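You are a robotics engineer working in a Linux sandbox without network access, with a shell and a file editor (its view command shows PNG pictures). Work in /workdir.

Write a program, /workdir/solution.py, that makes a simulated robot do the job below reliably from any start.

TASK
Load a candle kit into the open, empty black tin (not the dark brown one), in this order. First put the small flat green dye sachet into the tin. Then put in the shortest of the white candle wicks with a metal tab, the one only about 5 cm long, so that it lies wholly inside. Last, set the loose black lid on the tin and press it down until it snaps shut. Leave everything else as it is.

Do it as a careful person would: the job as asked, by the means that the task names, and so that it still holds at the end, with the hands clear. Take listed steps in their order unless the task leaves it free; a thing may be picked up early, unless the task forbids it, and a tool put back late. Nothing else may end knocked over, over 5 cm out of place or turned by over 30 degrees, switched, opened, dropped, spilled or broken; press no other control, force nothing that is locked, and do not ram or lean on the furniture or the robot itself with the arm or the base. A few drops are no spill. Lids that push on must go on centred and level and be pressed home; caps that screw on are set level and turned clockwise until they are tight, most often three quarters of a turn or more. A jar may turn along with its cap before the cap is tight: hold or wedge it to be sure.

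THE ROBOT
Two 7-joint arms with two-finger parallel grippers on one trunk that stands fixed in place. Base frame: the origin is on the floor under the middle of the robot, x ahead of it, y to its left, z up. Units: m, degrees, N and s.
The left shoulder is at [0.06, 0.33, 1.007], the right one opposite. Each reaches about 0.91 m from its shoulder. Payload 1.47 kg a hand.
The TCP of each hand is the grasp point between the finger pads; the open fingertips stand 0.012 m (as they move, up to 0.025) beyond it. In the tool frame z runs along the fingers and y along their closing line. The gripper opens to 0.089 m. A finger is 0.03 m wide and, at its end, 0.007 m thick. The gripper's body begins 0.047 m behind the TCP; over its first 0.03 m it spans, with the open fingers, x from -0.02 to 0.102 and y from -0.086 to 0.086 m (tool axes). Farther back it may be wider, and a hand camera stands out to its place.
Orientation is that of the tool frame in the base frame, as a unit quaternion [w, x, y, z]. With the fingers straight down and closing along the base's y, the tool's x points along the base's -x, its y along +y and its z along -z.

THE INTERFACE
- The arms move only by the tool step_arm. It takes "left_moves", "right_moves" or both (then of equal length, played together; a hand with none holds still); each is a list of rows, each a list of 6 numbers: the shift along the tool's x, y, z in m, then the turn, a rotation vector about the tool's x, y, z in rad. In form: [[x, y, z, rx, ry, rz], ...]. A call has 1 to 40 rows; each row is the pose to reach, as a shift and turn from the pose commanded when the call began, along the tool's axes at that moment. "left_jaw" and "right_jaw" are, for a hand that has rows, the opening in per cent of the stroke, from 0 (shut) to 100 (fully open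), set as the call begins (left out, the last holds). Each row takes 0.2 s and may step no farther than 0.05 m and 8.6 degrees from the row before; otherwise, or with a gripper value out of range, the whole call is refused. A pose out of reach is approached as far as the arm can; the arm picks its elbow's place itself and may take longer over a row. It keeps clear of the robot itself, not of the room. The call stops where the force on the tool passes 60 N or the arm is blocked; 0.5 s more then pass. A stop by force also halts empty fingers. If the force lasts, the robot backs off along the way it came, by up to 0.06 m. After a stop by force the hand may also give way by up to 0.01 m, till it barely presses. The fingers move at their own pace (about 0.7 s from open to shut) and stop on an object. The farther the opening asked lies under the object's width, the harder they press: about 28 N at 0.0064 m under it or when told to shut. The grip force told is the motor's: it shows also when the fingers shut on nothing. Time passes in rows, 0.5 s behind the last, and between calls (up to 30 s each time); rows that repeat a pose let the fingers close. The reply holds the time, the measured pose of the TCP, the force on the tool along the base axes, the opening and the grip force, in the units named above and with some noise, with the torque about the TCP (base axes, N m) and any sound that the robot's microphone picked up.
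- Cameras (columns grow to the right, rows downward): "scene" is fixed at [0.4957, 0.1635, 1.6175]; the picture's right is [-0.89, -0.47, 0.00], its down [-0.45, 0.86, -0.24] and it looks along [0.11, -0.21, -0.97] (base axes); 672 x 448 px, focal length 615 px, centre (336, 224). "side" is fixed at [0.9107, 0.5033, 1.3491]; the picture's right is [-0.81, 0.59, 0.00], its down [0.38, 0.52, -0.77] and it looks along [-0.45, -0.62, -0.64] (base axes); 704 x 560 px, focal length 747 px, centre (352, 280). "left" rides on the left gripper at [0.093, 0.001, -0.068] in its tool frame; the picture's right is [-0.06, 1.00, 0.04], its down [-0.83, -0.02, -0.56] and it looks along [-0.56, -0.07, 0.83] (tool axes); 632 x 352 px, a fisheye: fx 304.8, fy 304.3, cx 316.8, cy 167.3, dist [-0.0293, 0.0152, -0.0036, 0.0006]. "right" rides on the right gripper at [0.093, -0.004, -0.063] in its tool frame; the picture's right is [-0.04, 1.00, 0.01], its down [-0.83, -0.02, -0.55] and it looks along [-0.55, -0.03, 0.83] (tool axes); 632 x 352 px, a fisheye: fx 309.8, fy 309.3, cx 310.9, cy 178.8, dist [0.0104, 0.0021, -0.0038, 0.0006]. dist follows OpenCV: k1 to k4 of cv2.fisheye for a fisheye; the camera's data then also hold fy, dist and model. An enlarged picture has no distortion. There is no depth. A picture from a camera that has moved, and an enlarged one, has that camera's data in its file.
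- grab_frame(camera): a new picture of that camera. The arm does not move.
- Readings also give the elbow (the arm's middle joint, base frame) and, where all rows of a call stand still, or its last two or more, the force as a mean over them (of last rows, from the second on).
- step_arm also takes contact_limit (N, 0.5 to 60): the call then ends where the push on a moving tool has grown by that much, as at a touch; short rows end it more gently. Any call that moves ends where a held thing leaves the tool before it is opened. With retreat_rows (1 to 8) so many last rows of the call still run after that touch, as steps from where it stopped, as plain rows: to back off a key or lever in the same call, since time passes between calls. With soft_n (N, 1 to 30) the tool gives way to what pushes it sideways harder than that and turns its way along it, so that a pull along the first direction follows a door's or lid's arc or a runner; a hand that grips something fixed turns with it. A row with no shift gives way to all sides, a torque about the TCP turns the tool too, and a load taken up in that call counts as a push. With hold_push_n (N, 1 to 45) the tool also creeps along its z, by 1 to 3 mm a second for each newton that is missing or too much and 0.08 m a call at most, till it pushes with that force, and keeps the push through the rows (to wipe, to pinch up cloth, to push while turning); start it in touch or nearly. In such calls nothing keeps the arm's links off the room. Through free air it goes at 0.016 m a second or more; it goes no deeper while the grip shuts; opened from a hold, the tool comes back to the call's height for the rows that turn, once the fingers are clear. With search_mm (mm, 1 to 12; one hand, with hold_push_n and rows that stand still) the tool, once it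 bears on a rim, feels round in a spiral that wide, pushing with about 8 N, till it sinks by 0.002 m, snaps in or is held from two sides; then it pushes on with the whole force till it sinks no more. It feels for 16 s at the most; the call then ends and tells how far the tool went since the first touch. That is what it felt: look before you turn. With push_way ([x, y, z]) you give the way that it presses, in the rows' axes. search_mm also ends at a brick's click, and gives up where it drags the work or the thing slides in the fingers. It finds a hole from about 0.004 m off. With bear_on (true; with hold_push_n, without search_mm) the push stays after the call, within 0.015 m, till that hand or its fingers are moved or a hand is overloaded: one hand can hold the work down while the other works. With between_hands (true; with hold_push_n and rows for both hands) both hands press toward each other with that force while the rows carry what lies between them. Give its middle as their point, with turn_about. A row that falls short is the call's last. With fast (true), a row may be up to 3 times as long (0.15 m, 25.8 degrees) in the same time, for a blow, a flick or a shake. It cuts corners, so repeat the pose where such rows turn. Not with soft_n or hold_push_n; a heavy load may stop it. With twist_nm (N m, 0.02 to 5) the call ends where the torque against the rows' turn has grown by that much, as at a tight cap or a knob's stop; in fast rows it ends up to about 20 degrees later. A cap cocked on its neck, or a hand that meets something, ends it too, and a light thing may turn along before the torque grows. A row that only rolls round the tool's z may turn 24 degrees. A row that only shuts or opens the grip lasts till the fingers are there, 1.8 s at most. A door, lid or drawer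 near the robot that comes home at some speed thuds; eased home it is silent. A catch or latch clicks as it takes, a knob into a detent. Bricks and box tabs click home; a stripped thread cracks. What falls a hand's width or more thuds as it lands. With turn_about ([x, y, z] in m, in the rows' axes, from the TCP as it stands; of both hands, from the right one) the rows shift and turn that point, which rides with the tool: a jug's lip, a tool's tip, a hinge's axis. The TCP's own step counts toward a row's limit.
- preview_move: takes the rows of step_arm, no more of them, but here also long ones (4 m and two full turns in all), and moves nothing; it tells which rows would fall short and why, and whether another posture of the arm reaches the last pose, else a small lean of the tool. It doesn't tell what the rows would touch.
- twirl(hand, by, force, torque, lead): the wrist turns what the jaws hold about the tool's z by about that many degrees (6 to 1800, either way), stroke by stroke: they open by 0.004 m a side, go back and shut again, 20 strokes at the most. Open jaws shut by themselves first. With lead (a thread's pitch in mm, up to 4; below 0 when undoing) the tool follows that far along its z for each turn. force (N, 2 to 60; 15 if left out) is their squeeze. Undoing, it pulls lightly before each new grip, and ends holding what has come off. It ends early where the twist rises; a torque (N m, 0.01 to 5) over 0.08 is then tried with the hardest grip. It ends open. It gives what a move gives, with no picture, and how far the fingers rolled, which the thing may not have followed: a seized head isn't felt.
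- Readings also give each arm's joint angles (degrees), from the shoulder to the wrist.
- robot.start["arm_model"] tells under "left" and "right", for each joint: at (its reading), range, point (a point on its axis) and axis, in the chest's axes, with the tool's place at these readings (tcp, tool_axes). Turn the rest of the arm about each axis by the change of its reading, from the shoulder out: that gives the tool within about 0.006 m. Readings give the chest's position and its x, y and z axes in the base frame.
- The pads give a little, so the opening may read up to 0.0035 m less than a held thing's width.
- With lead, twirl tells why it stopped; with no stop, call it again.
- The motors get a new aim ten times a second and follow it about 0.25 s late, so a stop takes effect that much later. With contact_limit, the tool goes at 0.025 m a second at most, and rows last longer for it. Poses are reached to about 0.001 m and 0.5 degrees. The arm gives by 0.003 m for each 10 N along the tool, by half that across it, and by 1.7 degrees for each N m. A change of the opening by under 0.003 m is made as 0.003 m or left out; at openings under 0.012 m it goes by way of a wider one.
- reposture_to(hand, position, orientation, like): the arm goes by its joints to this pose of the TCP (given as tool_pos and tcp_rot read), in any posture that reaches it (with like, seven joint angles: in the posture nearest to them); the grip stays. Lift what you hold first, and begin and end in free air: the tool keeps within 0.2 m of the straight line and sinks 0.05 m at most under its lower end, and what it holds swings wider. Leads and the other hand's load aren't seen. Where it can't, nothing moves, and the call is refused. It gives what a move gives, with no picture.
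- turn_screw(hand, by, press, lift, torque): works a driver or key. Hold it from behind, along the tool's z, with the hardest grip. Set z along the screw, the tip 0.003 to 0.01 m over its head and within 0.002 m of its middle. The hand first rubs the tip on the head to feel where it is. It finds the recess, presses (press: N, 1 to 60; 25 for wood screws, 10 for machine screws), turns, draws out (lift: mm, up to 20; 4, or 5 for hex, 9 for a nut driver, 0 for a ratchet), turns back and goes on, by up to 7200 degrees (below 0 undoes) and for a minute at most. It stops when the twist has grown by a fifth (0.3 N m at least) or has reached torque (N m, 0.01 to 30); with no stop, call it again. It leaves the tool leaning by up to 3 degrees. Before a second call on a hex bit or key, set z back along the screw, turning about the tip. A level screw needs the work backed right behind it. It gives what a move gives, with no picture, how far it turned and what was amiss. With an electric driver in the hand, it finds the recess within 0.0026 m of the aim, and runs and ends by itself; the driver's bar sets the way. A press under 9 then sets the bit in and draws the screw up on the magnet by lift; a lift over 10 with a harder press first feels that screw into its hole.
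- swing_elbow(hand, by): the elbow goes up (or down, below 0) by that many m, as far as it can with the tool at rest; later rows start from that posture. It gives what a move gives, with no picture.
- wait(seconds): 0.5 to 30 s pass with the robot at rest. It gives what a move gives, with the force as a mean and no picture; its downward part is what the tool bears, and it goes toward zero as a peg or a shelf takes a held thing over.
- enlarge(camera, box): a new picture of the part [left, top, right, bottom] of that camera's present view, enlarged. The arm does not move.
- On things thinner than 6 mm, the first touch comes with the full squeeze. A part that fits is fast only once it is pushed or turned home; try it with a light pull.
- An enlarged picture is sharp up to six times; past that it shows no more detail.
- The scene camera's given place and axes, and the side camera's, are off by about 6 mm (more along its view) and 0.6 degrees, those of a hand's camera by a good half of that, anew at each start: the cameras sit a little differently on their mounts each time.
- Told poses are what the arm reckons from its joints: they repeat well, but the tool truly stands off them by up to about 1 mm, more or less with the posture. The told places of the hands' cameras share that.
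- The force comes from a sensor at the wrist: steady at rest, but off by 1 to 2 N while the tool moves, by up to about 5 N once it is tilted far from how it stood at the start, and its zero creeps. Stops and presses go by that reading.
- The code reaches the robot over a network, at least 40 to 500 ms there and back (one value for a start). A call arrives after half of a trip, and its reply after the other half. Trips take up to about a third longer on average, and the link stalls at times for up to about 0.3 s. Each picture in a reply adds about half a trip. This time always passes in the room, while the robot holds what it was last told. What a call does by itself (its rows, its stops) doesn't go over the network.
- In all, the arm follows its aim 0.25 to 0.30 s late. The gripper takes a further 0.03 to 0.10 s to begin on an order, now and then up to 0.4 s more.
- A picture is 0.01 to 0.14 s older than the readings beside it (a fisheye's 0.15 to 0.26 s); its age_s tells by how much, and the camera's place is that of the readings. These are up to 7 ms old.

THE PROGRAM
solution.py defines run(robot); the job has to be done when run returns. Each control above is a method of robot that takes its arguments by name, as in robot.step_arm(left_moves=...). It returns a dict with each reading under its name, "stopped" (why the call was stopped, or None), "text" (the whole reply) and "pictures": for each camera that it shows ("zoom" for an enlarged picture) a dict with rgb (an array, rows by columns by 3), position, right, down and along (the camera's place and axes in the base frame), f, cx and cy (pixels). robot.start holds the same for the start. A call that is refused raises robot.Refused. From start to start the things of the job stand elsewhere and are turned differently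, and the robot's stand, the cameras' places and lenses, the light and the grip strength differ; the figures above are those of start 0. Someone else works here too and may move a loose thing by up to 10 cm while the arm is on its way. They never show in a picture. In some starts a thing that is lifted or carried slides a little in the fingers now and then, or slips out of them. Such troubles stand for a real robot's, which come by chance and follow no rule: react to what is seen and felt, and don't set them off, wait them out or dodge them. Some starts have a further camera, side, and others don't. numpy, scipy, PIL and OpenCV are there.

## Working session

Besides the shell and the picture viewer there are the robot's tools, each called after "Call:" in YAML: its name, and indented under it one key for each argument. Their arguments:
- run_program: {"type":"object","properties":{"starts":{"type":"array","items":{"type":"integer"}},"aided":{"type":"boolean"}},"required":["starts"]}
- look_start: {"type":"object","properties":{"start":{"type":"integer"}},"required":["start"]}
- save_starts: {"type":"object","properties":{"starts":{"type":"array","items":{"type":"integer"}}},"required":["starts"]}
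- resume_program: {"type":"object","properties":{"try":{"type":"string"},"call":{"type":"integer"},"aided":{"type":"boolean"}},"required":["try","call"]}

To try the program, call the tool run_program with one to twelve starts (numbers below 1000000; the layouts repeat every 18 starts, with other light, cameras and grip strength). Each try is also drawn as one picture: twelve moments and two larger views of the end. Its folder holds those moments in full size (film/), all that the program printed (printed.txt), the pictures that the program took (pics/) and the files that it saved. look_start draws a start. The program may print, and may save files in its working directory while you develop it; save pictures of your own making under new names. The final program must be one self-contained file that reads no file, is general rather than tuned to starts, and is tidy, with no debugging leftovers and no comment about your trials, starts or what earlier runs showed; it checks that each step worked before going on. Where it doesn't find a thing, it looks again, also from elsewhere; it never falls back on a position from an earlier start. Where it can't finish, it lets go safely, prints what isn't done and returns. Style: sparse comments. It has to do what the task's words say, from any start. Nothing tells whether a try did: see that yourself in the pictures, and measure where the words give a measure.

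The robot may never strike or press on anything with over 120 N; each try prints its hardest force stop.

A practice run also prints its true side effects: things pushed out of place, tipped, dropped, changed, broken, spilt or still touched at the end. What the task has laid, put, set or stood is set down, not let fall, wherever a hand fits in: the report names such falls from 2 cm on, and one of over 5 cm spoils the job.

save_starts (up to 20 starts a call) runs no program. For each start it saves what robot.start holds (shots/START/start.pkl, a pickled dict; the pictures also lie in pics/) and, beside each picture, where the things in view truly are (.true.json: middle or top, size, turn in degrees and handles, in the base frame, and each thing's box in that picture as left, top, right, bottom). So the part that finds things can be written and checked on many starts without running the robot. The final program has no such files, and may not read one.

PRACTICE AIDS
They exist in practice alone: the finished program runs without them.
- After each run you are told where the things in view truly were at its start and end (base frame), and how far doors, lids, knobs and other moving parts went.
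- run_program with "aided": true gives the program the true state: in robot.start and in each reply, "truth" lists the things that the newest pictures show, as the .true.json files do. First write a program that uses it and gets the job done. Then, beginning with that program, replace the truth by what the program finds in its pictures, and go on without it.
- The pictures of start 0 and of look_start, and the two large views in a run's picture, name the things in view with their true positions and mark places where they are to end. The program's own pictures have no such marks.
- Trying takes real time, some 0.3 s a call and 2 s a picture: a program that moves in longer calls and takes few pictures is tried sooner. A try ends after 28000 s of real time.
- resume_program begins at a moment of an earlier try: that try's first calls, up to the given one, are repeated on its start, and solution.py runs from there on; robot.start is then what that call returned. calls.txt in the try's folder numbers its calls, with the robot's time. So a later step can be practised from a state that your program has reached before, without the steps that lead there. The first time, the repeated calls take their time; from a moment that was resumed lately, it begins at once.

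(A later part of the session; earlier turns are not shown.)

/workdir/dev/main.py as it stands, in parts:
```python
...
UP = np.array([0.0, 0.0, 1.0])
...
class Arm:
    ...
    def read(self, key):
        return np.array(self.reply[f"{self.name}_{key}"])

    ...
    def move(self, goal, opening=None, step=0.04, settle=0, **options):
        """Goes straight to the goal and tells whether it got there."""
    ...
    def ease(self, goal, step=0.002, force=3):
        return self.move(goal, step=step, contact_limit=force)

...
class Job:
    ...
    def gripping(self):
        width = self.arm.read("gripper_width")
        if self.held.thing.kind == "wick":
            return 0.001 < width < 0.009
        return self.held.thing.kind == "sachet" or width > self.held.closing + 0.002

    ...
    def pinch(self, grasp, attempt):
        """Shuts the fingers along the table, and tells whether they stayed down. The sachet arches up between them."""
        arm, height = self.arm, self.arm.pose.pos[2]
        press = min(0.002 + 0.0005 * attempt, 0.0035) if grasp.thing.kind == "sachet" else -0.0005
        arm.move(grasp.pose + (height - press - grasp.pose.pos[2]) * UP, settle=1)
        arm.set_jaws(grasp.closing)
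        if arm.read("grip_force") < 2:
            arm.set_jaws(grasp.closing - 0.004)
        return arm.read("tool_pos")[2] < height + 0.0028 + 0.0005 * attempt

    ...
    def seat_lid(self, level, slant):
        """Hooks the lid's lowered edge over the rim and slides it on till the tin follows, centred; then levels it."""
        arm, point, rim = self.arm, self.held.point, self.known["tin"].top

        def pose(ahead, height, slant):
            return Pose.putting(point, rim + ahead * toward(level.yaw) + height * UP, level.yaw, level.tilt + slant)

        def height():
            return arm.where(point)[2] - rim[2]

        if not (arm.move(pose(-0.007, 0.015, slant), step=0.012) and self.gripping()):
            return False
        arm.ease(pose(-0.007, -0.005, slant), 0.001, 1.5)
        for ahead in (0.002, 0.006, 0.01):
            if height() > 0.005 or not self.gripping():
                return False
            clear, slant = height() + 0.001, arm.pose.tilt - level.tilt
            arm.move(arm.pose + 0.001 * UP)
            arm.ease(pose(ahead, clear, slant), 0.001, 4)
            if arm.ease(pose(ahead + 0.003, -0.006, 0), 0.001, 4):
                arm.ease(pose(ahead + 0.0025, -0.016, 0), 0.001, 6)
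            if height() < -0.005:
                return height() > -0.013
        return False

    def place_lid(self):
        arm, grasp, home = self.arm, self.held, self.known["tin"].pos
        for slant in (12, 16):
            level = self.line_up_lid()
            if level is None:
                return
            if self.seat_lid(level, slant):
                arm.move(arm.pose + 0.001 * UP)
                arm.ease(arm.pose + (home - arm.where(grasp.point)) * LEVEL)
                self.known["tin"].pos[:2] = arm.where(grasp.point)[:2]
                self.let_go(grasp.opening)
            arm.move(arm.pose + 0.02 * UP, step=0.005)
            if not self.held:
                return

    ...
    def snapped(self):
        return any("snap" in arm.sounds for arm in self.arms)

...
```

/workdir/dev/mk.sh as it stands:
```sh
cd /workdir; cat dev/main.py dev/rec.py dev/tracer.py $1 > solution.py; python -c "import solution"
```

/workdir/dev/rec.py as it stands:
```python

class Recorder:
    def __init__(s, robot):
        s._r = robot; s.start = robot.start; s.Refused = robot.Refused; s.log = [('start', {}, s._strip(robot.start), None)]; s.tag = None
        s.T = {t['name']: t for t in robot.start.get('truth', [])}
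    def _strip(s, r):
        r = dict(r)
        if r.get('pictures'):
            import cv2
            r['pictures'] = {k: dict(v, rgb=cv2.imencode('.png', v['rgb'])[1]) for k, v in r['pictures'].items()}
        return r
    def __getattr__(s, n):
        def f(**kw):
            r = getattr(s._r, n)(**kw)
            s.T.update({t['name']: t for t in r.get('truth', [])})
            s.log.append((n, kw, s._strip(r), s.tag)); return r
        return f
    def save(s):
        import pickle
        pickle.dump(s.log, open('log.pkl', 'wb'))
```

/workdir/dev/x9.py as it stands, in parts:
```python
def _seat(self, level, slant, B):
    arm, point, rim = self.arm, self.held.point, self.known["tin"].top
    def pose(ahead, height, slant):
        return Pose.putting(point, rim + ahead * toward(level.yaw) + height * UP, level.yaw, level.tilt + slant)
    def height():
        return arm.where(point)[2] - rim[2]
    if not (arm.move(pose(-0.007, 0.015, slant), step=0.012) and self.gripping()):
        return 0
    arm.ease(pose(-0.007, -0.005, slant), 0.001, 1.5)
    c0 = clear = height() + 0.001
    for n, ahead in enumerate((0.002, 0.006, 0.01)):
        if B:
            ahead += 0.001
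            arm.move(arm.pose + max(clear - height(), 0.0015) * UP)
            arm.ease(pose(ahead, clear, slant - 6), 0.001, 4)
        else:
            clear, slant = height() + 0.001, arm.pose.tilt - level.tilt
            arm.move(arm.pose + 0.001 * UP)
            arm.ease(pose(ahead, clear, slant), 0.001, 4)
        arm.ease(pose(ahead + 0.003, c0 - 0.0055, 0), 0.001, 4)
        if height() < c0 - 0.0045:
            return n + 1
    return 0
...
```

Call:
resume_program:
  try: "041_start107"
  call: 112
  aided: true

```text
start 107: the program ran to its end; ended at 519 s after 181 calls; force stops 0; side effects: none; picture: runs/047_start107/film.png
truly, at the start (base frame, m): green dye sachet middle [0.629, -0.162, 0.694], turned 25.0 degrees; black tin middle [0.696, -0.072, 0.71], turned 160.0 degrees; very short tabbed candle wick middle [0.624, 0.052, 0.696], turned -119.0 degrees; dark blue rag middle [0.67, -0.287, 0.699], its own corners [[0.585, -0.231, 0.695], [0.629, -0.215, 0.696], [0.759, -0.29, 0.695], [0.736, -0.246, 0.695]], 55% lying open; scale unit key middle [0.637, 0.239, 0.714], slid to -0.0 (shut 0.0, open 0.001); scale tare key middle [0.638, 0.258, 0.714], slid to -0.0 (shut 0.0, open 0.001); waxy gold tin middle [0.816, -0.31, 0.712], turned -121.0 degrees; scale power key middle [0.639, 0.277, 0.714], slid to -0.0 (shut 0.0, open 0.001); black tin lid middle [0.77, -0.175, 0.698], turned -129.0 degrees; white paper serviette middle [0.715, 0.101, 0.695], its own corners [[0.65, 0.129, 0.693], [0.658, 0.136, 0.693], [0.775, 0.139, 0.694], [0.767, 0.144, 0.694]], 53% lying open; probe sheath middle [0.85, -0.239, 0.699], turned 89.0 degrees; white kitchen scale middle [0.713, 0.287, 0.709], turned -94.0 degrees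; thermometer unit key middle [0.851, -0.166, 0.706], slid to -0.0 (shut 0.0, open 0.001); gold tin lid middle [0.923, -0.258, 0.73], turned -94.0 degrees; wick sticker middle [0.799, 0.08, 0.693], turned -154.0 degrees; thermometer power key middle [0.851, -0.131, 0.706], slid to -0.0 (shut 0.0, open 0.001)
truly, at the end (base frame, m): green dye sachet middle [0.701, -0.073, 0.698], turned 87.0 degrees; black tin middle [0.697, -0.074, 0.71], turned 163.0 degrees; very short tabbed candle wick middle [0.699, -0.071, 0.7], turned 151.0 degrees; scale power key middle [0.639, 0.277, 0.714], slid to -0.0 (shut 0.0, open 0.001); scale tare key middle [0.638, 0.258, 0.714], slid to -0.0 (shut 0.0, open 0.001); scale unit key middle [0.637, 0.239, 0.714], slid to -0.0 (shut 0.0, open 0.001); dark blue rag middle [0.67, -0.287, 0.699], its own corners [[0.585, -0.231, 0.695], [0.629, -0.215, 0.696], [0.759, -0.29, 0.695], [0.736, -0.246, 0.695]], 55% lying open; crumpled tissue middle [0.71, 0.505, 0.705]; white kitchen scale middle [0.713, 0.287, 0.709], turned -94.0 degrees
truly, parts that move: scale unit key slides from 0 (shut) to 1 (open) mm: -0 at the start, -0 to -0 on the way, -0 at the end; scale tare key slides from 0 (shut) to 1 (open) mm: -0 at the start, -0 to -0 on the way, -0 at the end; scale power key slides from 0 (shut) to 1 (open) mm: -0 at the start, -0 to -0 on the way, -0 at the end; thermometer unit key slides from 0 (shut) to 1 (open) mm: -0 at the start, -0 to -0 on the way, -0 at the end; thermometer power key slides from 0 (shut) to 1 (open) mm: -0 at the start, -0 to -0 on the way, -0 at the end; lighter button slides from 0 (shut) to 4 (open) mm: -0 at the start, -0 to -0 on the way, -0 at the end
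041_start107 A [(1, 2, 16), (1, 2, 16), (1, 2, 16), (1, 2, 16), (1, 2, 16), (1, 2, 16), (2, 1, 16)] 
B [(1, 1, 16), (1, 2, 16), (2, 1, 15), (1, 2, 15), (1, 2, 16), (1, 1, 16), (1, 2, 17)]
calls 182 picks 1 lineups 14 presses 0 tucks 0 drags 0
```

Call:
resume_program:
  try: "038_start95"
  call: 104
  aided: true

```text
start 95: the program ran to its end; ended at 514 s after 181 calls; force stops 0; side effects: none; picture: runs/048_start95/film.png
truly, at the start (base frame, m): green dye sachet middle [0.622, 0.064, 0.678], turned -63.0 degrees; black tin middle [0.583, -0.041, 0.693], turned 41.0 degrees; very short tabbed candle wick middle [0.646, 0.109, 0.68], turned 81.0 degrees; scale power key middle [0.671, 0.247, 0.697], slid to -0.0 (shut 0.0, open 0.001); scale tare key middle [0.676, 0.229, 0.697], slid to -0.0 (shut 0.0, open 0.001); scale unit key middle [0.682, 0.212, 0.697], slid to -0.0 (shut 0.0, open 0.001); white kitchen scale middle [0.734, 0.283, 0.693], turned -72.0 degrees; white paper serviette middle [0.732, 0.111, 0.679], its own corners [[0.669, 0.14, 0.677], [0.677, 0.146, 0.678], [0.792, 0.146, 0.678], [0.784, 0.152, 0.678]], 53% lying open; dark blue rag middle [0.68, -0.267, 0.683], its own corners [[0.598, -0.21, 0.679], [0.641, -0.196, 0.68], [0.767, -0.272, 0.679], [0.745, -0.229, 0.679]], 55% lying open; wick sticker middle [0.811, 0.097, 0.677], turned -75.0 degrees; black tin lid middle [0.774, -0.163, 0.682], turned -90.0 degrees; wooden craft stick middle [0.877, 0.044, 0.733], turned -148.0 degrees; waxy gold tin middle [0.828, -0.291, 0.696], turned -128.0 degrees; wooden craft stick middle [0.883, 0.016, 0.732], turned 139.0 degrees; wooden craft stick middle [0.856, -0.027, 0.73], turned -137.0 degrees; crumpled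 tissue middle [0.736, 0.506, 0.688]
truly, at the end (base frame, m): green dye sachet middle [0.584, -0.044, 0.681], turned -64.0 degrees; black tin middle [0.583, -0.04, 0.693], turned 40.0 degrees; very short tabbed candle wick middle [0.584, -0.041, 0.685], turned 152.0 degrees; scale power key middle [0.671, 0.247, 0.697], slid to -0.0 (shut 0.0, open 0.001); scale tare key middle [0.676, 0.229, 0.697], slid to -0.0 (shut 0.0, open 0.001); scale unit key middle [0.682, 0.212, 0.697], slid to -0.0 (shut 0.0, open 0.001); crumpled tissue middle [0.736, 0.506, 0.688]
truly, parts that move: scale power key slides from 0 (shut) to 1 (open) mm: -0 at the start, -0 to -0 on the way, -0 at the end; scale tare key slides from 0 (shut) to 1 (open) mm: -0 at the start, -0 to -0 on the way, -0 at the end; scale unit key slides from 0 (shut) to 1 (open) mm: -0 at the start, -0 to -0 on the way, -0 at the end
038_start95 A [(1, 0, 16), (1, 0, 17), (1, 0, 17), (1, 0, 17), (1, 0, 17), (1, 0, 17), (1, 0, 17)] 
B [(1, 0, 17), (1, 0, 17), (1, 0, 17), (1, 0, 17), (1, 0, 17), (1, 0, 17), (1, 0, 17)]
calls 182 picks 1 lineups 14 presses 0 tucks 0 drags 0
```

```bash
cd /workdir && python3 - <<'E'
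s=open('dev/main.py').read()
old='''        for ahead in (0.002, 0.006, 0.01):
            if height() > 0.005 or not self.gripping():
                return False
            clear, slant = height() + 0.001, arm.pose.tilt - level.tilt
            arm.move(arm.pose + 0.001 * UP)
            arm.ease(pose(ahead, clear, slant), 0.001, 4)
'''
new='''        clear = height() + 0.001
        for ahead in (0.003, 0.007, 0.011):
            if height() > 0.005 or not self.gripping():
                return False
            arm.move(arm.pose + max(clear - height(), 0.0015) * UP)
            arm.ease(pose(ahead, clear, slant - 6), 0.001, 4)
'''
assert old in s; s=s.replace(old,new)
old='            if self.seat_lid(level, slant):\n'; assert old in s
s=s.replace(old,'            if self.seat_lid(level, slant) or self.snapped():\n')
old='if arm.read("grip_force") < 2:'; assert old in s
s=s.replace(old,'if arm.read("grip_force") < 4:')
open('dev/main.py','w').write(s)
E
sh dev/mk.sh; grep -h -A3 ' pinch ' runs/04[1]*/trace.txt runs/038*/trace.txt | grep -E 't(0|8|15)>' | grep -oE 'w[0-9.]+/[0-9.]+' | awk -F'[w/]' '$2<10{printf "%s/%s ",$2,$3}'
```

```text
5.6/21.0 5.2/26.5 5.3/26.3 5.3/26.2 5.2/26.0 2.0/21.9 5.8/26.4 5.1/22.4 5.3/26.7 5.1/25.9 5.2/26.5 5.2/27.4 5.3/25.2 2.4/19.3 5.7/26.6 2.0/24.4 5.8/26.3 5.2/26.3 1.9/24.0 5.2/26.1 5.1/26.0 5.8/26.2 5.5/27.1 
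```

Call:
run_program:
  starts: [116,117,118,119,120,122,123,124,125,126,127,131]

```text
start 116: the program ran to its end; ended at 349 s after 183 calls; force stops 0; side effects: none; picture: runs/049_start116/film.png
truly, at the start (base frame, m): green dye sachet middle [0.672, 0.149, 0.767], turned -96.0 degrees; black tin middle [0.617, -0.015, 0.784], turned -75.0 degrees; very short tabbed candle wick middle [0.579, 0.259, 0.769], turned 115.0 degrees; scale unit key middle [0.63, 0.389, 0.789], slid to -0.0 (shut 0.0, open 0.001); scale tare key middle [0.623, 0.409, 0.789], slid to -0.0 (shut 0.0, open 0.001); scale power key middle [0.617, 0.428, 0.789], slid to -0.0 (shut 0.0, open 0.001); white paper serviette middle [0.705, 0.298, 0.768], its own corners [[0.629, 0.317, 0.766], [0.635, 0.326, 0.767], [0.763, 0.35, 0.767], [0.753, 0.355, 0.767]], 53% lying open
truly, at the end (base frame, m): green dye sachet middle [0.627, -0.042, 0.771], turned -110.0 degrees; black tin middle [0.627, -0.042, 0.784], turned -63.0 degrees; very short tabbed candle wick middle [0.62, -0.049, 0.774], turned 149.0 degrees; scale power key middle [0.617, 0.428, 0.789], slid to -0.0 (shut 0.0, open 0.001); scale tare key middle [0.623, 0.409, 0.789], slid to -0.0 (shut 0.0, open 0.001); scale unit key middle [0.63, 0.389, 0.789], slid to -0.0 (shut 0.0, open 0.001); white kitchen scale middle [0.69, 0.468, 0.784], turned -73.0 degrees; white paper serviette middle [0.705, 0.298, 0.768], its own corners [[0.629, 0.317, 0.766], [0.635, 0.326, 0.767], [0.763, 0.35, 0.767], [0.753, 0.355, 0.767]], 53% lying open
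truly, parts that move: scale unit key slides from 0 (shut) to 1 (open) mm: -0 at the start, -0 to -0 on the way, -0 at the end; scale tare key slides from 0 (shut) to 1 (open) mm: -0 at the start, -0 to -0 on the way, -0 at the end; scale power key slides from 0 (shut) to 1 (open) mm: -0 at the start, -0 to -0 on the way, -0 at the end; thermometer power key slides from 0 (shut) to 1 (open) mm: -0 at the start, -0 to -0 on the way, -0 at the end; thermometer unit key slides from 0 (shut) to 1 (open) mm: -0 at the start, -0 to -0 on the way, -0 at the end; lighter button slides from 0 (shut) to 4 (open) mm: -0 at the start, -0 to -0 on the way, -0 at the end
The sachet and the wick are in the tin, and its lid has snapped shut.
calls 184 picks 5 lineups 1 presses 1 tucks 0 drags 0

start 117: the program ran to its end; ended at 247 s after 129 calls; force stops 0; side effects: none; picture: runs/049_start117/film.png
truly, at the start (base frame, m): green dye sachet middle [0.647, 0.055, 0.793], turned -79.0 degrees; black tin middle [0.63, -0.085, 0.811], turned 33.0 degrees; very short tabbed candle wick middle [0.666, -0.182, 0.795], turned 2.0 degrees; scale unit key middle [0.655, 0.323, 0.815], slid to -0.0 (shut 0.0, open 0.001); white paper serviette middle [0.704, 0.134, 0.794], its own corners [[0.63, 0.167, 0.792], [0.639, 0.175, 0.793], [0.772, 0.176, 0.793], [0.763, 0.183, 0.793]], 53% lying open; scale tare key middle [0.67, 0.34, 0.815], slid to -0.0 (shut 0.0, open 0.001); scale power key middle [0.684, 0.356, 0.815], slid to -0.0 (shut 0.0, open 0.001); white kitchen scale middle [0.757, 0.313, 0.81], turned -131.0 degrees; wick sticker middle [0.797, 0.112, 0.792], turned -143.0 degrees
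truly, at the end (base frame, m): green dye sachet middle [0.632, -0.084, 0.797], turned -66.0 degrees; black tin middle [0.633, -0.084, 0.811], turned 34.0 degrees; very short tabbed candle wick middle [0.635, -0.085, 0.8], turned 20.0 degrees; scale unit key middle [0.655, 0.323, 0.815], slid to -0.0 (shut 0.0, open 0.001); scale tare key middle [0.67, 0.34, 0.815], slid to -0.0 (shut 0.0, open 0.001); scale power key middle [0.684, 0.356, 0.815], slid to -0.0 (shut 0.0, open 0.001); dark blue rag middle [0.647, -0.303, 0.799], its own corners [[0.551, -0.239, 0.794], [0.601, -0.222, 0.796], [0.748, -0.308, 0.794], [0.722, -0.259, 0.794]], 55% lying open
truly, parts that move: scale unit key slides from 0 (shut) to 1 (open) mm: -0 at the start, -0 to -0 on the way, -0 at the end; scale tare key slides from 0 (shut) to 1 (open) mm: -0 at the start, -0 to -0 on the way, -0 at the end; scale power key slides from 0 (shut) to 1 (open) mm: -0 at the start, -0 to -0 on the way, -0 at the end; thermometer power key slides from 0 (shut) to 1 (open) mm: -0 at the start, -0 to -0 on the way, -0 at the end; thermometer unit key slides from 0 (shut) to 1 (open) mm: -0 at the start, -0 to -0 on the way, -0 at the end; lighter button slides from 0 (shut) to 4 (open) mm: -0 at the start, -0 to -0 on the way, -0 at the end
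The sachet and the wick are in the tin, and its lid has snapped shut.
calls 130 picks 3 lineups 1 presses 1 tucks 0 drags 0

start 118: the program ran to its end; ended at 286 s after 149 calls; force stops 0; side effects: none; picture: runs/049_start118/film.png
truly, at the start (base frame, m): 
truly, at the end (base frame, m): green dye sachet middle [0.63, -0.125, 0.718], turned -129.0 degrees; black tin middle [0.628, -0.124, 0.73], turned -145.0 degrees; very short tabbed candle wick middle [0.627, -0.121, 0.721], turned -162.0 degrees; dark blue rag middle [0.679, -0.255, 0.72], its own corners [[0.592, -0.201, 0.716], [0.636, -0.184, 0.717], [0.771, -0.256, 0.715], [0.746, -0.213, 0.716]], 55% lying open; scale power key middle [0.652, 0.262, 0.734], slid to -0.0 (shut 0.0, open 0.001)
truly, parts that move: scale power key slides from 0 (shut) to 1 (open) mm: -0 at the start, -0 to -0 on the way, -0 at the end; scale unit key slides from 0 (shut) to 1 (open) mm: -0 at the start, -0 to -0 on the way, -0 at the end; scale tare key slides from 0 (shut) to 1 (open) mm: -0 at the start, -0 to -0 on the way, -0 at the end; thermometer unit key slides from 0 (shut) to 1 (open) mm: -0 at the start, -0 to -0 on the way, -0 at the end; thermometer power key slides from 0 (shut) to 1 (open) mm: -0 at the start, -0 to -0 on the way, -0 at the end
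The sachet and the wick are in the tin, and its lid has snapped shut.
calls 150 picks 3 lineups 1 presses 1 tucks 0 drags 0

start 119: the program ran to its end; ended at 274 s after 155 calls; force stops 0; side effects: none; picture: runs/049_start119/film.png
truly, at the start (base frame, m): green dye sachet middle [0.748, 0.15, 0.773], turned -125.0 degrees; black tin middle [0.653, -0.04, 0.791], turned -110.0 degrees; very short tabbed candle wick middle [0.624, 0.236, 0.775], turned -85.0 degrees; scale unit key middle [0.577, 0.334, 0.795], slid to -0.0 (shut 0.0, open 0.001); scale tare key middle [0.574, 0.355, 0.795], slid to -0.0 (shut 0.0, open 0.001); scale power key middle [0.57, 0.376, 0.795], slid to -0.0 (shut 0.0, open 0.001); dark blue rag middle [0.727, -0.196, 0.779], its own corners [[0.624, -0.149, 0.775], [0.669, -0.124, 0.776], [0.826, -0.184, 0.774], [0.793, -0.14, 0.774]], 55% lying open; white kitchen scale middle [0.648, 0.406, 0.79], turned -80.0 degrees
truly, at the end (base frame, m): green dye sachet middle [0.648, -0.044, 0.777], turned -122.0 degrees; black tin middle [0.65, -0.04, 0.791], turned -111.0 degrees; very short tabbed candle wick middle [0.65, -0.04, 0.784], turned -33.0 degrees; scale power key middle [0.57, 0.376, 0.795], slid to -0.0 (shut 0.0, open 0.001); scale tare key middle [0.574, 0.355, 0.795], slid to -0.0 (shut 0.0, open 0.001); scale unit key middle [0.577, 0.334, 0.795], slid to -0.0 (shut 0.0, open 0.001); white kitchen scale middle [0.648, 0.406, 0.79], turned -80.0 degrees
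truly, parts that move: scale unit key slides from 0 (shut) to 1 (open) mm: -0 at the start, -0 to -0 on the way, -0 at the end; scale tare key slides from 0 (shut) to 1 (open) mm: -0 at the start, -0 to -0 on the way, -0 at the end; scale power key slides from 0 (shut) to 1 (open) mm: -0 at the start, -0 to -0 on the way, -0 at the end; thermometer unit key slides from 0 (shut) to 1 (open) mm: -0 at the start, -0 to -0 on the way, -0 at the end; thermometer power key slides from 0 (shut) to 1 (open) mm: -0 at the start, -0 to -0 on the way, -0 at the end; lighter button slides from 0 (shut) to 4 (open) mm: -0 at the start, -0 to -0 on the way, -0 at the end
The sachet and the wick are in the tin, and its lid has snapped shut.
calls 156 picks 3 lineups 1 presses 1 tucks 0 drags 0

start 120: the program ran to its end; ended at 279 s after 138 calls; force stops 0; side effects: none; picture: runs/049_start120/film.png
truly, at the start (base frame, m): green dye sachet middle [0.589, -0.055, 0.762], turned -121.0 degrees; black tin middle [0.752, 0.004, 0.779], turned -113.0 degrees; very short tabbed candle wick middle [0.601, -0.133, 0.764], turned -62.0 degrees; scale unit key middle [0.615, 0.303, 0.784], slid to -0.0 (shut 0.0, open 0.001); scale tare key middle [0.615, 0.323, 0.784], slid to -0.0 (shut 0.0, open 0.001); scale power key middle [0.616, 0.344, 0.784], slid to -0.0 (shut 0.0, open 0.001); white paper serviette middle [0.739, 0.193, 0.763], its own corners [[0.666, 0.217, 0.761], [0.673, 0.225, 0.762], [0.801, 0.24, 0.762], [0.791, 0.245, 0.762]], 53% lying open; white kitchen scale middle [0.696, 0.359, 0.779], turned -91.0 degrees; dark blue rag middle [0.728, -0.231, 0.768], its own corners [[0.63, -0.179, 0.763], [0.676, -0.158, 0.765], [0.826,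 -0.226, 0.763], [0.796, -0.181, 0.763]], 55% lying open
truly, at the end (base frame, m): green dye sachet middle [0.748, 0.005, 0.766], turned -115.0 degrees; black tin middle [0.75, 0.004, 0.779], turned -113.0 degrees; very short tabbed candle wick middle [0.75, 0.0, 0.769], turned -31.0 degrees; scale power key middle [0.616, 0.344, 0.784], slid to -0.0 (shut 0.0, open 0.001); scale tare key middle [0.615, 0.323, 0.784], slid to -0.0 (shut 0.0, open 0.001); scale unit key middle [0.615, 0.303, 0.784], slid to -0.0 (shut 0.0, open 0.001); white kitchen scale middle [0.696, 0.359, 0.779], turned -91.0 degrees
truly, parts that move: scale unit key slides from 0 (shut) to 1 (open) mm: -0 at the start, -0 to -0 on the way, -0 at the end; scale tare key slides from 0 (shut) to 1 (open) mm: -0 at the start, -0 to -0 on the way, -0 at the end; scale power key slides from 0 (shut) to 1 (open) mm: -0 at the start, -0 to -0 on the way, -0 at the end; thermometer power key slides from 0 (shut) to 1 (open) mm: -0 at the start, -0 to -0 on the way, -0 at the end; thermometer unit key slides from 0 (shut) to 1 (open) mm: -0 at the start, -0 to -0 on the way, -0 at the end; lighter button slides from 0 (shut) to 4 (open) mm: -0 at the start, -0 to -0 on the way, -0 at the end
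The sachet and the wick are in the tin, and its lid has snapped shut.
calls 139 picks 3 lineups 1 presses 1 tucks 0 drags 0

start 122: the program ran to its end; ended at 263 s after 132 calls; force stops 0; side effects: none; picture: runs/049_start122/film.png
truly, at the start (base frame, m): green dye sachet middle [0.579, 0.173, 0.796], turned 142.0 degrees; black tin middle [0.56, -0.106, 0.814], turned -73.0 degrees; very short tabbed candle wick middle [0.573, 0.087, 0.799], turned -75.0 degrees; white paper serviette middle [0.68, 0.217, 0.797], its own corners [[0.604, 0.243, 0.795], [0.611, 0.251, 0.796], [0.745, 0.265, 0.796], [0.735, 0.271, 0.796]], 53% lying open
truly, at the end (base frame, m): green dye sachet middle [0.559, -0.104, 0.8], turned 115.0 degrees; black tin middle [0.56, -0.105, 0.814], turned -71.0 degrees; very short tabbed candle wick middle [0.559, -0.102, 0.804], turned -158.0 degrees; scale unit key middle [0.58, 0.429, 0.819], slid to -0.0 (shut 0.0, open 0.001); scale tare key middle [0.594, 0.445, 0.819], slid to -0.0 (shut 0.0, open 0.001); scale power key middle [0.608, 0.461, 0.819], slid to -0.0 (shut 0.0, open 0.001); white kitchen scale middle [0.682, 0.417, 0.814], turned -132.0 degrees
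truly, parts that move: scale unit key slides from 0 (shut) to 1 (open) mm: -0 at the start, -0 to -0 on the way, -0 at the end; scale tare key slides from 0 (shut) to 1 (open) mm: -0 at the start, -0 to -0 on the way, -0 at the end; scale power key slides from 0 (shut) to 1 (open) mm: -0 at the start, -0 to -0 on the way, -0 at the end; thermometer power key slides from 0 (shut) to 1 (open) mm: -0 at the start, -0 to -0 on the way, -0 at the end; thermometer unit key slides from 0 (shut) to 1 (open) mm: -0 at the start, -0 to -0 on the way, -0 at the end; lighter button slides from 0 (shut) to 4 (open) mm: -0 at the start, -0 to -0 on the way, -0 at the end
The sachet and the wick are in the tin, and its lid has snapped shut.
calls 133 picks 3 lineups 1 presses 1 tucks 0 drags 0

start 123: the program ran to its end; ended at 228 s after 125 calls; force stops 0; side effects: none; picture: runs/049_start123/film.png
truly, at the start (base frame, m): green dye sachet middle [0.672, 0.014, 0.772], turned -169.0 degrees; black tin middle [0.635, -0.168, 0.79], turned 13.0 degrees; very short tabbed candle wick middle [0.544, -0.155, 0.775], turned -14.0 degrees; dark blue rag middle [0.636, -0.305, 0.778], its own corners [[0.544, -0.239, 0.774], [0.594, -0.223, 0.775], [0.737, -0.313, 0.774], [0.712, -0.263, 0.774]], 55% lying open; scale unit key middle [0.658, 0.218, 0.794], slid to -0.0 (shut 0.0, open 0.001); black tin lid middle [0.748, -0.181, 0.777], turned -100.0 degrees; scale tare key middle [0.658, 0.239, 0.794], slid to -0.0 (shut 0.0, open 0.001); white paper serviette middle [0.706, 0.125, 0.773], its own corners [[0.635, 0.16, 0.771], [0.644, 0.167, 0.772], [0.775, 0.165, 0.772], [0.766, 0.171, 0.772]], 53% lying open; scale power key middle [0.659, 0.26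, 0.794], slid to -0.0 (shut 0.0, open 0.001)
truly, at the end (base frame, m): green dye sachet middle [0.633, -0.169, 0.776], turned -162.0 degrees; black tin middle [0.632, -0.168, 0.79], turned 16.0 degrees; very short tabbed candle wick middle [0.636, -0.171, 0.78], turned 19.0 degrees; dark blue rag middle [0.636, -0.305, 0.778], its own corners [[0.544, -0.239, 0.774], [0.594, -0.223, 0.775], [0.737, -0.313, 0.774], [0.712, -0.263, 0.774]], 55% lying open; black tin lid middle [0.632, -0.168, 0.805], turned -126.0 degrees
truly, parts that move: scale unit key slides from 0 (shut) to 1 (open) mm: -0 at the start, -0 to -0 on the way, -0 at the end; scale tare key slides from 0 (shut) to 1 (open) mm: -0 at the start, -0 to -0 on the way, -0 at the end; scale power key slides from 0 (shut) to 1 (open) mm: -0 at the start, -0 to -0 on the way, -0 at the end; lighter button slides from 0 (shut) to 4 (open) mm: -0 at the start, -0 to -0 on the way, -0 at the end; thermometer power key slides from 0 (shut) to 1 (open) mm: -0 at the start, -0 to -0 on the way, -0 at the end; thermometer unit key slides from 0 (shut) to 1 (open) mm: -0 at the start, -0 to -0 on the way, -0 at the end
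The sachet and the wick are in the tin, and its lid has snapped shut.
calls 126 picks 3 lineups 2 presses 1 tucks 0 drags 0

start 124: the program ran to its end; ended at 270 s after 144 calls; force stops 0; side effects: none; picture: runs/049_start124/film.png
truly, at the start (base frame, m): green dye sachet middle [0.611, 0.194, 0.796], turned 82.0 degrees; black tin middle [0.507, 0.011, 0.814], turned 101.0 degrees; very short tabbed candle wick middle [0.674, 0.134, 0.799], turned 64.0 degrees; scale unit key middle [0.521, 0.409, 0.819], slid to -0.0 (shut 0.0, open 0.001); scale tare key middle [0.524, 0.43, 0.819], slid to -0.0 (shut 0.0, open 0.001); white paper serviette middle [0.659, 0.279, 0.797], its own corners [[0.582, 0.3, 0.796], [0.589, 0.308, 0.796], [0.72, 0.332, 0.797], [0.71, 0.337, 0.796]], 53% lying open; scale power key middle [0.527, 0.451, 0.819], slid to -0.0 (shut 0.0, open 0.001); white kitchen scale middle [0.612, 0.456, 0.814], turned -98.0 degrees; dark blue rag middle [0.675, -0.162, 0.803], its own corners [[0.57, -0.114, 0.798], [0.617, -0.089, 0.799], [0.776, -0.15, 0.798], [0.742, -0.106, 0.798]], 55% lying open; wick sticker middle [0.751, 0.269, 0.796], turned -84.0 degrees; wooden craft stick middle [0.828, 0.146, 0.857], turned -127.0 degrees
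truly, at the end (base frame, m): green dye sachet middle [0.502, 0.013, 0.801], turned 55.0 degrees; black tin middle [0.504, 0.012, 0.814], turned 101.0 degrees; very short tabbed candle wick middle [0.505, 0.007, 0.804], turned -38.0 degrees; scale unit key middle [0.521, 0.409, 0.819], slid to -0.0 (shut 0.0, open 0.001); scale tare key middle [0.524, 0.43, 0.819], slid to -0.0 (shut 0.0, open 0.001); scale power key middle [0.527, 0.451, 0.819], slid to -0.0 (shut 0.0, open 0.001); white kitchen scale middle [0.612, 0.456, 0.814], turned -98.0 degrees; white paper serviette middle [0.659, 0.279, 0.797], its own corners [[0.582, 0.3, 0.796], [0.589, 0.308, 0.796], [0.72, 0.332, 0.797], [0.71, 0.337, 0.796]], 53% lying open
truly, parts that move: scale unit key slides from 0 (shut) to 1 (open) mm: -0 at the start, -0 to -0 on the way, -0 at the end; scale tare key slides from 0 (shut) to 1 (open) mm: -0 at the start, -0 to -0 on the way, -0 at the end; scale power key slides from 0 (shut) to 1 (open) mm: -0 at the start, -0 to -0 on the way, -0 at the end; thermometer power key slides from 0 (shut) to 1 (open) mm: -0 at the start, -0 to -0 on the way, -0 at the end; thermometer unit key slides from 0 (shut) to 1 (open) mm: -0 at the start, -0 to -0 on the way, -0 at the end; lighter button slides from 0 (shut) to 4 (open) mm: -0 at the start, -0 to -0 on the way, -0 at the end
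The sachet and the wick are in the tin, and its lid has snapped shut.
calls 145 picks 3 lineups 1 presses 1 tucks 0 drags 0

start 125: the program ran to its end; ended at 255 s after 147 calls; force stops 0; side effects: none; picture: runs/049_start125/film.png
truly, at the start (base frame, m): green dye sachet middle [0.629, -0.162, 0.694], turned 25.0 degrees; black tin middle [0.696, -0.072, 0.71], turned 160.0 degrees; very short tabbed candle wick middle [0.624, 0.052, 0.696], turned -119.0 degrees; scale unit key middle [0.637, 0.239, 0.714], slid to -0.0 (shut 0.0, open 0.001); scale tare key middle [0.638, 0.258, 0.714], slid to -0.0 (shut 0.0, open 0.001); dark blue rag middle [0.67, -0.287, 0.699], its own corners [[0.585, -0.231, 0.695], [0.629, -0.215, 0.696], [0.759, -0.29, 0.695], [0.736, -0.246, 0.695]], 55% lying open; scale power key middle [0.639, 0.277, 0.714], slid to -0.0 (shut 0.0, open 0.001); white paper serviette middle [0.715, 0.101, 0.695], its own corners [[0.65, 0.129, 0.693], [0.658, 0.136, 0.693], [0.775, 0.139, 0.694], [0.767, 0.144, 0.694]], 53% lying open; white kitchen scale middle [0.713, 0.287, 0.709], turned -94.0 degrees
truly, at the end (base frame, m): green dye sachet middle [0.696, -0.068, 0.697], turned 55.0 degrees; black tin middle [0.697, -0.071, 0.71], turned 157.0 degrees; very short tabbed candle wick middle [0.697, -0.075, 0.704], turned -167.0 degrees; scale power key middle [0.639, 0.277, 0.714], slid to -0.0 (shut 0.0, open 0.001); scale tare key middle [0.638, 0.258, 0.714], slid to -0.0 (shut 0.0, open 0.001); scale unit key middle [0.637, 0.239, 0.714], slid to -0.0 (shut 0.0, open 0.001)
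truly, parts that move: scale unit key slides from 0 (shut) to 1 (open) mm: -0 at the start, -0 to -0 on the way, -0 at the end; scale tare key slides from 0 (shut) to 1 (open) mm: -0 at the start, -0 to -0 on the way, -0 at the end; scale power key slides from 0 (shut) to 1 (open) mm: -0 at the start, -0 to -0 on the way, -0 at the end; lighter button slides from 0 (shut) to 4 (open) mm: -0 at the start, -0 to -0 on the way, -0 at the end; thermometer power key slides from 0 (shut) to 1 (open) mm: -0 at the start, -0 to -0 on the way, -0 at the end; thermometer unit key slides from 0 (shut) to 1 (open) mm: -0 at the start, -0 to -0 on the way, -0 at the end
The sachet and the wick are in the tin, and its lid has snapped shut.
calls 148 picks 3 lineups 1 presses 1 tucks 0 drags 0

start 126: the program ran to its end; ended at 255 s after 135 calls; force stops 0; side effects: none; picture: runs/049_start126/film.png
truly, at the start (base frame, m): green dye sachet middle [0.754, 0.102, 0.721], turned -76.0 degrees; black tin middle [0.584, 0.111, 0.738], turned -15.0 degrees; very short tabbed candle wick middle [0.631, -0.064, 0.724], turned 131.0 degrees; scale unit key middle [0.638, 0.307, 0.742], slid to -0.0 (shut 0.0, open 0.001); scale tare key middle [0.637, 0.327, 0.742], slid to -0.0 (shut 0.0, open 0.001); scale power key middle [0.637, 0.346, 0.742], slid to -0.0 (shut 0.0, open 0.001); white kitchen scale middle [0.713, 0.363, 0.737], turned -89.0 degrees; white paper serviette middle [0.711, 0.222, 0.722], its own corners [[0.642, 0.245, 0.721], [0.649, 0.253, 0.721], [0.769, 0.266, 0.722], [0.76, 0.271, 0.721]], 53% lying open; dark blue rag middle [0.699, -0.179, 0.727], its own corners [[0.607, -0.13, 0.723], [0.651, -0.11, 0.724], [0.792, -0.174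, 0.723], [0.764, -0.132, 0.723]], 55% lying open; wick sticker middle [0.808, 0.208, 0.721], turned -136.0 degrees
truly, at the end (base frame, m): green dye sachet middle [0.582, 0.111, 0.725], turned -115.0 degrees; black tin middle [0.584, 0.11, 0.738], turned -17.0 degrees; very short tabbed candle wick middle [0.583, 0.115, 0.728], turned 152.0 degrees; scale power key middle [0.637, 0.346, 0.742], slid to -0.0 (shut 0.0, open 0.001); scale tare key middle [0.637, 0.327, 0.742], slid to -0.0 (shut 0.0, open 0.001); scale unit key middle [0.638, 0.307, 0.742], slid to -0.0 (shut 0.0, open 0.001); white kitchen scale middle [0.713, 0.363, 0.737], turned -89.0 degrees; black tin lid middle [0.584, 0.11, 0.752], turned -45.0 degrees
truly, parts that move: scale unit key slides from 0 (shut) to 1 (open) mm: -0 at the start, -0 to -0 on the way, -0 at the end; scale tare key slides from 0 (shut) to 1 (open) mm: -0 at the start, -0 to -0 on the way, -0 at the end; scale power key slides from 0 (shut) to 1 (open) mm: -0 at the start, -0 to -0 on the way, -0 at the end; thermometer unit key slides from 0 (shut) to 1 (open) mm: -0 at the start, -0 to -0 on the way, -0 at the end; lighter button slides from 0 (shut) to 4 (open) mm: -0 at the start, -0 to -0 on the way, -0 at the end; thermometer power key slides from 0 (shut) to 1 (open) mm: -0 at the start, -0 to -0 on the way, -0 at the end
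The sachet and the wick are in the tin, and its lid has snapped shut.
calls 136 picks 3 lineups 1 presses 1 tucks 0 drags 0

start 127: the program ran to its end; ended at 300 s after 137 calls; force stops 0; side effects: none; picture: runs/049_start127/film.png
truly, at the start (base frame, m): green dye sachet middle [0.685, -0.086, 0.706], turned 53.0 degrees; black tin middle [0.618, 0.0, 0.722], turned 108.0 degrees; very short tabbed candle wick middle [0.644, 0.109, 0.708], turned -51.0 degrees; scale unit key middle [0.639, 0.28, 0.726], slid to -0.0 (shut 0.0, open 0.001); scale tare key middle [0.635, 0.299, 0.726], slid to -0.0 (shut 0.0, open 0.001); scale power key middle [0.631, 0.317, 0.726], slid to -0.0 (shut 0.0, open 0.001); dark blue rag middle [0.714, -0.198, 0.712], its own corners [[0.622, -0.151, 0.707], [0.665, -0.13, 0.708], [0.806, -0.191, 0.707], [0.777, -0.15, 0.707]], 55% lying open
truly, at the end (base frame, m): green dye sachet middle [0.617, 0.0, 0.71], turned 59.0 degrees; black tin middle [0.616, 0.0, 0.722], turned 108.0 degrees; very short tabbed candle wick middle [0.615, -0.005, 0.713], turned -42.0 degrees; scale power key middle [0.631, 0.317, 0.726], slid to -0.0 (shut 0.0, open 0.001); scale tare key middle [0.635, 0.299, 0.726], slid to -0.0 (shut 0.0, open 0.001); scale unit key middle [0.639, 0.28, 0.726], slid to -0.0 (shut 0.0, open 0.001)
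truly, parts that move: scale unit key slides from 0 (shut) to 1 (open) mm: -0 at the start, -0 to -0 on the way, -0 at the end; scale tare key slides from 0 (shut) to 1 (open) mm: -0 at the start, -0 to -0 on the way, -0 at the end; scale power key slides from 0 (shut) to 1 (open) mm: -0 at the start, -0 to -0 on the way, -0 at the end; thermometer power key slides from 0 (shut) to 1 (open) mm: -0 at the start, -0 to -0 on the way, -0 at the end; thermometer unit key slides from 0 (shut) to 1 (open) mm: -0 at the start, -0 to -0 on the way, -0 at the end; lighter button slides from 0 (shut) to 4 (open) mm: -0 at the start, -0 to -0 on the way, -0 at the end
The sachet and the wick are in the tin, and its lid has snapped shut.
calls 138 picks 3 lineups 1 presses 1 tucks 0 drags 0

start 131: the program ran to its end; ended at 266 s after 145 calls; force stops 0; side effects: none; picture: runs/049_start131/film.png
truly, at the start (base frame, m): green dye sachet middle [0.622, 0.064, 0.678], turned -63.0 degrees; black tin middle [0.583, -0.041, 0.693], turned 41.0 degrees; very short tabbed candle wick middle [0.646, 0.109, 0.68], turned 81.0 degrees; dark blue rag middle [0.68, -0.267, 0.683], its own corners [[0.598, -0.21, 0.679], [0.641, -0.196, 0.68], [0.767, -0.272, 0.679], [0.745, -0.229, 0.679]], 55% lying open; scale power key middle [0.671, 0.247, 0.697], slid to -0.0 (shut 0.0, open 0.001); scale tare key middle [0.676, 0.229, 0.697], slid to -0.0 (shut 0.0, open 0.001); scale unit key middle [0.682, 0.212, 0.697], slid to -0.0 (shut 0.0, open 0.001); white kitchen scale middle [0.734, 0.283, 0.693], turned -72.0 degrees; black tin lid middle [0.774, -0.163, 0.682], turned -90.0 degrees; white paper serviette middle [0.732, 0.111, 0.679], its own corners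 [[0.669, 0.14, 0.677], [0.677, 0.146, 0.678], [0.792, 0.146, 0.678], [0.784, 0.152, 0.678]], 53% lying open
truly, at the end (base frame, m): green dye sachet middle [0.581, -0.042, 0.681], turned -59.0 degrees; black tin middle [0.583, -0.041, 0.693], turned 44.0 degrees; very short tabbed candle wick middle [0.583, -0.037, 0.684], turned 144.0 degrees
truly, parts that move: scale power key slides from 0 (shut) to 1 (open) mm: -0 at the start, -0 to -0 on the way, -0 at the end; scale tare key slides from 0 (shut) to 1 (open) mm: -0 at the start, -0 to -0 on the way, -0 at the end; scale unit key slides from 0 (shut) to 1 (open) mm: -0 at the start, -0 to -0 on the way, -0 at the end; thermometer power key slides from 0 (shut) to 1 (open) mm: -0 at the start, -0 to -0 on the way, -0 at the end; thermometer unit key slides from 0 (shut) to 1 (open) mm: -0 at the start, -0 to -0 on the way, -0 at the end
The sachet and the wick are in the tin, and its lid has snapped shut.
calls 146 picks 3 lineups 1 presses 1 tucks 0 drags 0
```

```bash
cd /workdir && grep -vE '^ *[0-9]* *\. |=fit|confirm|set_table| inspect| locate' runs/049_start116/trace.txt | cut -c1-130 | grep -v '=inspect'; echo; awk '/ place_lid/{f=1} f{print} / check_lid/{f=0}' runs/049_start123/trace.txt | cut -c1-190
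```

```text
  3 survey  [[ 0.5995 -0.0245  0.7397]
 [ 0.808  -0.0035  0.7397]
 [ 0.6609  0.1465  0.7397]
 32 =locate  -> <tin [ 0.6171 -0.0157  0.7657] d67.9 s1.00 y0>
 34  survey  [[ 0.6715  0.1497  0.7657]
 [ 0.6171 -0.0157  0.7657]]
 56 =locate  -> <sachet [0.6722 0.1488 0.7657] d35.4 s0.05 y84>
 58 =locate  -> <tin [ 0.6172 -0.0151  0.7657] d68.2 s1.00 y0>
 60 =locate  -> <sachet [0.6722 0.1487 0.7657] d35.4 s0.05 y84>
 60 pick  <sachet [0.6722 0.1487 0.7657] d35.4 s0.05 y84> 0
 60  reach_for  <G <[0.6729 0.1487 0.7942] y-6 t25> o44 c0.0>
 63  =reach_for  -> True
 63  pinch  <G <[0.6729 0.1487 0.7943] y-6 t25> o44 c0.0> 0
 65  =pinch  -> True
 66 =pick  -> True
 66 place_sachet 
 66  carry_over_tin  <[ 0.6178 -0.0154  0.8556] y-32 t25>
 67  =carry_over_tin  -> False
 67 =place_sachet  -> False
 67 put_back 
 72 is_inside  sachet False
 75  =locate  -> <tin [ 0.6172 -0.0151  0.7658] d68.1 s1.00 y0>
 75 =is_inside  -> False
 77 =locate  -> <sachet [0.6722 0.1487 0.7658] d35.4 s0.05 y85>
 77 pick  <sachet [0.6722 0.1487 0.7658] d35.4 s0.05 y85> 1
 77  reach_for  <G <[0.6728 0.1486 0.7943] y-5 t25> o44 c0.0>
 80  =reach_for  -> True
 80  pinch  <G <[0.6728 0.1486 0.7941] y-5 t25> o44 c0.0> 1
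 82  =pinch  -> True
 83 =pick  -> True
 83 place_sachet 
 83  carry_over_tin  <[ 0.6178 -0.0154  0.8554] y-32 t25>
 86  =carry_over_tin  -> True
 89 =place_sachet  -> True
 89 put_back 
 89 is_inside  sachet True
 92  =locate  -> <tin [ 0.6172 -0.0149  0.7656] d68.1 s1.00 y0>
 92 =is_inside  -> True
 99 =locate  -> <wick [0.5779 0.2576 0.7656] d50.4 s10.59 y116>
 99 pick  <wick [0.5779 0.2576 0.7656] d50.4 s10.59 y116> 0
 99  reach_for  <G <[0.5779 0.2576 0.79  ] y-64 t0> o24 c0.2>
102  =reach_for  -> True
102  pinch  <G <[0.5779 0.2576 0.7908] y-64 t0> o24 c0.2> 0
104  =pinch  -> True
105 =pick  -> True
105 place_wick 
105  carry_over_tin  <[ 0.6121 -0.0118  0.8479] y-32 t14>
108  =carry_over_tin  -> False
108 =place_wick  -> False
108 put_back 
113 is_inside  wick False
120  =locate  -> <tin [ 0.6276 -0.0416  0.7664] d67.9 s1.00 y0>
120 =is_inside  -> False
122 =locate  -> <wick [0.5794 0.2544 0.7664] d50.2 s9.91 y126>
122 pick  <wick [0.5794 0.2544 0.7664] d50.2 s9.91 y126> 1
122  reach_for  <G <[0.5794 0.2544 0.7908] y-54 t0> o24 c0.1>
125  =reach_for  -> True
125  pinch  <G <[0.5794 0.2544 0.7904] y-54 t0> o24 c0.1> 1
127  =pinch  -> True
128 =pick  -> True
128 place_wick 
128  carry_over_tin  <[ 0.6227 -0.0383  0.8474] y-33 t14>
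131  =carry_over_tin  -> True
139 =place_wick  -> True
139 put_back 
139 is_inside  wick True
142  =locate  -> <tin [ 0.6274 -0.0415  0.7661] d68.0 s1.00 y0>
142 =is_inside  -> True
146 =locate  -> <lid [0.8141 0.0045 0.7661] d70.6 s1.00 y0>
146 pick  <lid [0.8141 0.0045 0.7661] d70.6 s1.00 y0> 0
146  reach_for  <G <[0.813  0.0045 0.7899] y0 t34> o85 c0.9>
149  =reach_for  -> True
149  clasp  <G <[0.813  0.0045 0.7896] y0 t34> o85 c0.9> 0
152  =clasp  -> True
153 =pick  -> True
153 place_lid 
153  line_up_lid 
157  =line_up_lid  -> <[ 0.6272 -0.0403  0.828 ] y-78 t34>
157  seat_lid  <[ 0.6272 -0.0403  0.828 ] y-78 t34> 12
163  =seat_lid  -> True
167 put_back 
167 check_lid 
170 =check_lid  -> True
170 press  [ 0.6269 -0.0415  0.81  ]
181 put_back 

 79 place_lid 
 79  line_up_lid 
 80   . r <[ 0.7497 -0.179   0.8614] y24 t28> e[-0.7 -0.5  0.2] F[ 0.1  0.1 -0.7] w70.7/24.4  
 81   . r <[ 0.5552 -0.1679  0.8614] y1 t28> e[-0.8 -1.  -0.6] F[-0.2 -0.5 -0.3] w70.0/23.3  
 82   . r <[ 0.5552 -0.1679  0.8414] y1 t28> e[-0.5 -0.7 -0.2] F[-0.1 -0.2 -0.7] w70.0/22.5  
 83   =fit  <tin [ 0.6348 -0.167   0.7706] d68.6 s1.00 y0> 0.005 0 0.001 -> <tin [ 0.6346 -0.1676  0.7706] d68.9 s1.00 y0>
 84   =fit  <lid [ 0.5538 -0.1688  0.8165] d71.4 s0.93 y0> 0.003 0.0005 0 0.02 -> <lid [ 0.5539 -0.1685  0.8113] d71.4 s0.89 y0>
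 84  =line_up_lid  -> <[ 0.6354 -0.1676  0.8387] y1 t28>
 84  seat_lid  <[ 0.6354 -0.1676  0.8387] y1 t28> 12
 85   . r <[ 0.6222 -0.1678  0.8533] y1 t40> e[-0.2  0.2 -0.6] F[-0.7 -0.2 -0.7] w70.0/23.1  
 86   . r <[ 0.6222 -0.1678  0.8333] y1 t40> e[-0.  -1.   3.4] F[-0.4 -0.4 -0.1] w70.0/22.4  STOP d): the force on the tool changed by as mu
 87   . r <[ 0.6222 -0.1688  0.8382] y1 t40> e[-0.2  0.4  0. ] F[-0.6 -0.5 -0.6] w70.0/22.7  
 88   . r <[ 0.6353 -0.1676  0.8381] y1 t34> e[-12.2  -1.7  -1.8] F[-0.5 -0.6  1. ] w70.0/22.4  STOP ): the force on the tool changed by as muc
 89   . r <[ 0.6414 -0.1676  0.8327] y1 t28> e[-9.5 -0.3  5.1] F[-0.8 -0.6  1.9] w70.0/22.8  STOP d): the force on the tool changed by as mu
 90   . r <[ 0.6319 -0.1679  0.8393] y1 t33> e[-0.3  0.1 -1.3] F[-0.2 -1.   0.4] w70.0/23.0  
 91   . r <[ 0.6393 -0.1676  0.8381] y1 t34> e[-0.9  0.2 -0.3] F[-0.7 -0.2  2.4] w70.0/23.2  
 92   . r <[ 0.6454 -0.1675  0.8327] y1 t28> e[-5.1  0.7  5.4] F[-0.4 -0.2  2.1] w70.0/22.6  STOP ): the force on the tool changed by as muc
 93   . r <[ 0.6403 -0.1668  0.8396] y1 t32> e[-0.5 -0.5 -1.2] F[ 0.2 -0.5  1.9] w70.0/22.2  
 94   . r <[ 0.6433 -0.1675  0.8381] y1 t34> e[-1.5 -0.4 -0.1] F[-1.2 -0.4  3.9] w70.0/22.8  
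 95   . r <[ 0.6494 -0.1674  0.8327] y1 t28> e[-3.   0.1  5.6] F[-0.6 -0.4  0.3] w70.0/22.7  STOP ): the force on the tool changed by as muc
 95  =seat_lid  -> False
 96  . r <[ 0.6464 -0.1673  0.8583] y1 t30> e[ 0.   0.2 -0.1] F[-0.2 -0.1 -0.6] w70.0/22.5  
 96  line_up_lid 
 97   . r <[ 0.6464 -0.1673  0.8667] y1 t30> e[ 0.2 -0.1 -0.6] F[-0.5 -0.3 -0.5] w70.0/23.0  
 98   . r <[ 0.5545 -0.1687  0.8667] y1 t28> e[-0.3 -0.7 -0.4] F[-0.3 -0.3 -0.8] w70.0/23.0  
 99   . r <[ 0.5545 -0.1687  0.8467] y1 t28> e[-0.5 -0.5 -0.8] F[-0.2 -0.1 -0.4] w70.0/22.7  
100   =fit  <tin [ 0.6346 -0.1676  0.7706] d68.9 s1.00 y0> 0.005 0 0.001 -> <tin [ 0.6497 -0.1673  0.7706] d69.2 s1.00 y0>
101   =fit  <lid [ 0.5533 -0.1691  0.816 ] d71.4 s0.93 y0> 0.003 0.0005 0 0.02 -> <lid [ 0.5544 -0.1689  0.816 ] d71.4 s0.86 y0>
101  =line_up_lid  -> <[ 0.6494 -0.1675  0.8388] y1 t28>
101  seat_lid  <[ 0.6494 -0.1675  0.8388] y1 t28> 16
102   . r <[ 0.6342 -0.1677  0.8526] y1 t44> e[-0.  -0.5 -0. ] F[-0.2 -0.2 -0.5] w70.0/22.8  
103   . r <[ 0.6342 -0.1677  0.8326] y1 t44> e[0.8 0.2 2. ] F[ 0.  -0.6 -0.2] w70.0/22.8  STOP d): the force on the tool changed by as mu
104   . r <[ 0.635  -0.1675  0.8361] y1 t44> e[-0.9 -0.1 -0.4] F[-0.1 -0.3 -0.7] w70.0/23.0  
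105   . r <[ 0.6472 -0.1675  0.8364] y1 t38> e[-1.4 -0.3 -0.5] F[-0.5 -0.4 -1. ] w70.0/22.6  
106   . r <[ 0.6554 -0.1674  0.8328] y1 t28> e[-0.5 -0.4  0.8] F[-0.3 -0.3 -0.7] w70.0/23.0  
107   . r <[ 0.6549 -0.1674  0.8228] y1 t28> e[-0.1 -0.   6.8] F[-0.1 -0.4  1.5] w70.0/22.8  STOP d): the force on the tool changed by as mu
107  =seat_lid  -> True
108  . r <[ 0.6548 -0.1674  0.8306] y1 t29> e[ 0.1 -0.3 -0.6] F[ 0.  -0.4  0. ] w70.0/22.8  
109  . r <[ 0.6344 -0.1669  0.8306] y1 t29> e[-0.4 -0.1 -0.6] F[-0.5 -0.4 -0.7] w70.0/23.2  
110  . r <[ 0.6344 -0.1669  0.8306] y1 t29> e[-0.3 -0.2 -0.5] F[-0.3 -0.3 -0.7] w85.1/0.0  
111  . r <[ 0.6344 -0.1669  0.8506] y1 t29> e[ 0.1 -0.1 -0.6] F[-0.1 -0.3 -0.5] w85.1/0.0  
111 put_back 
111 check_lid 
```

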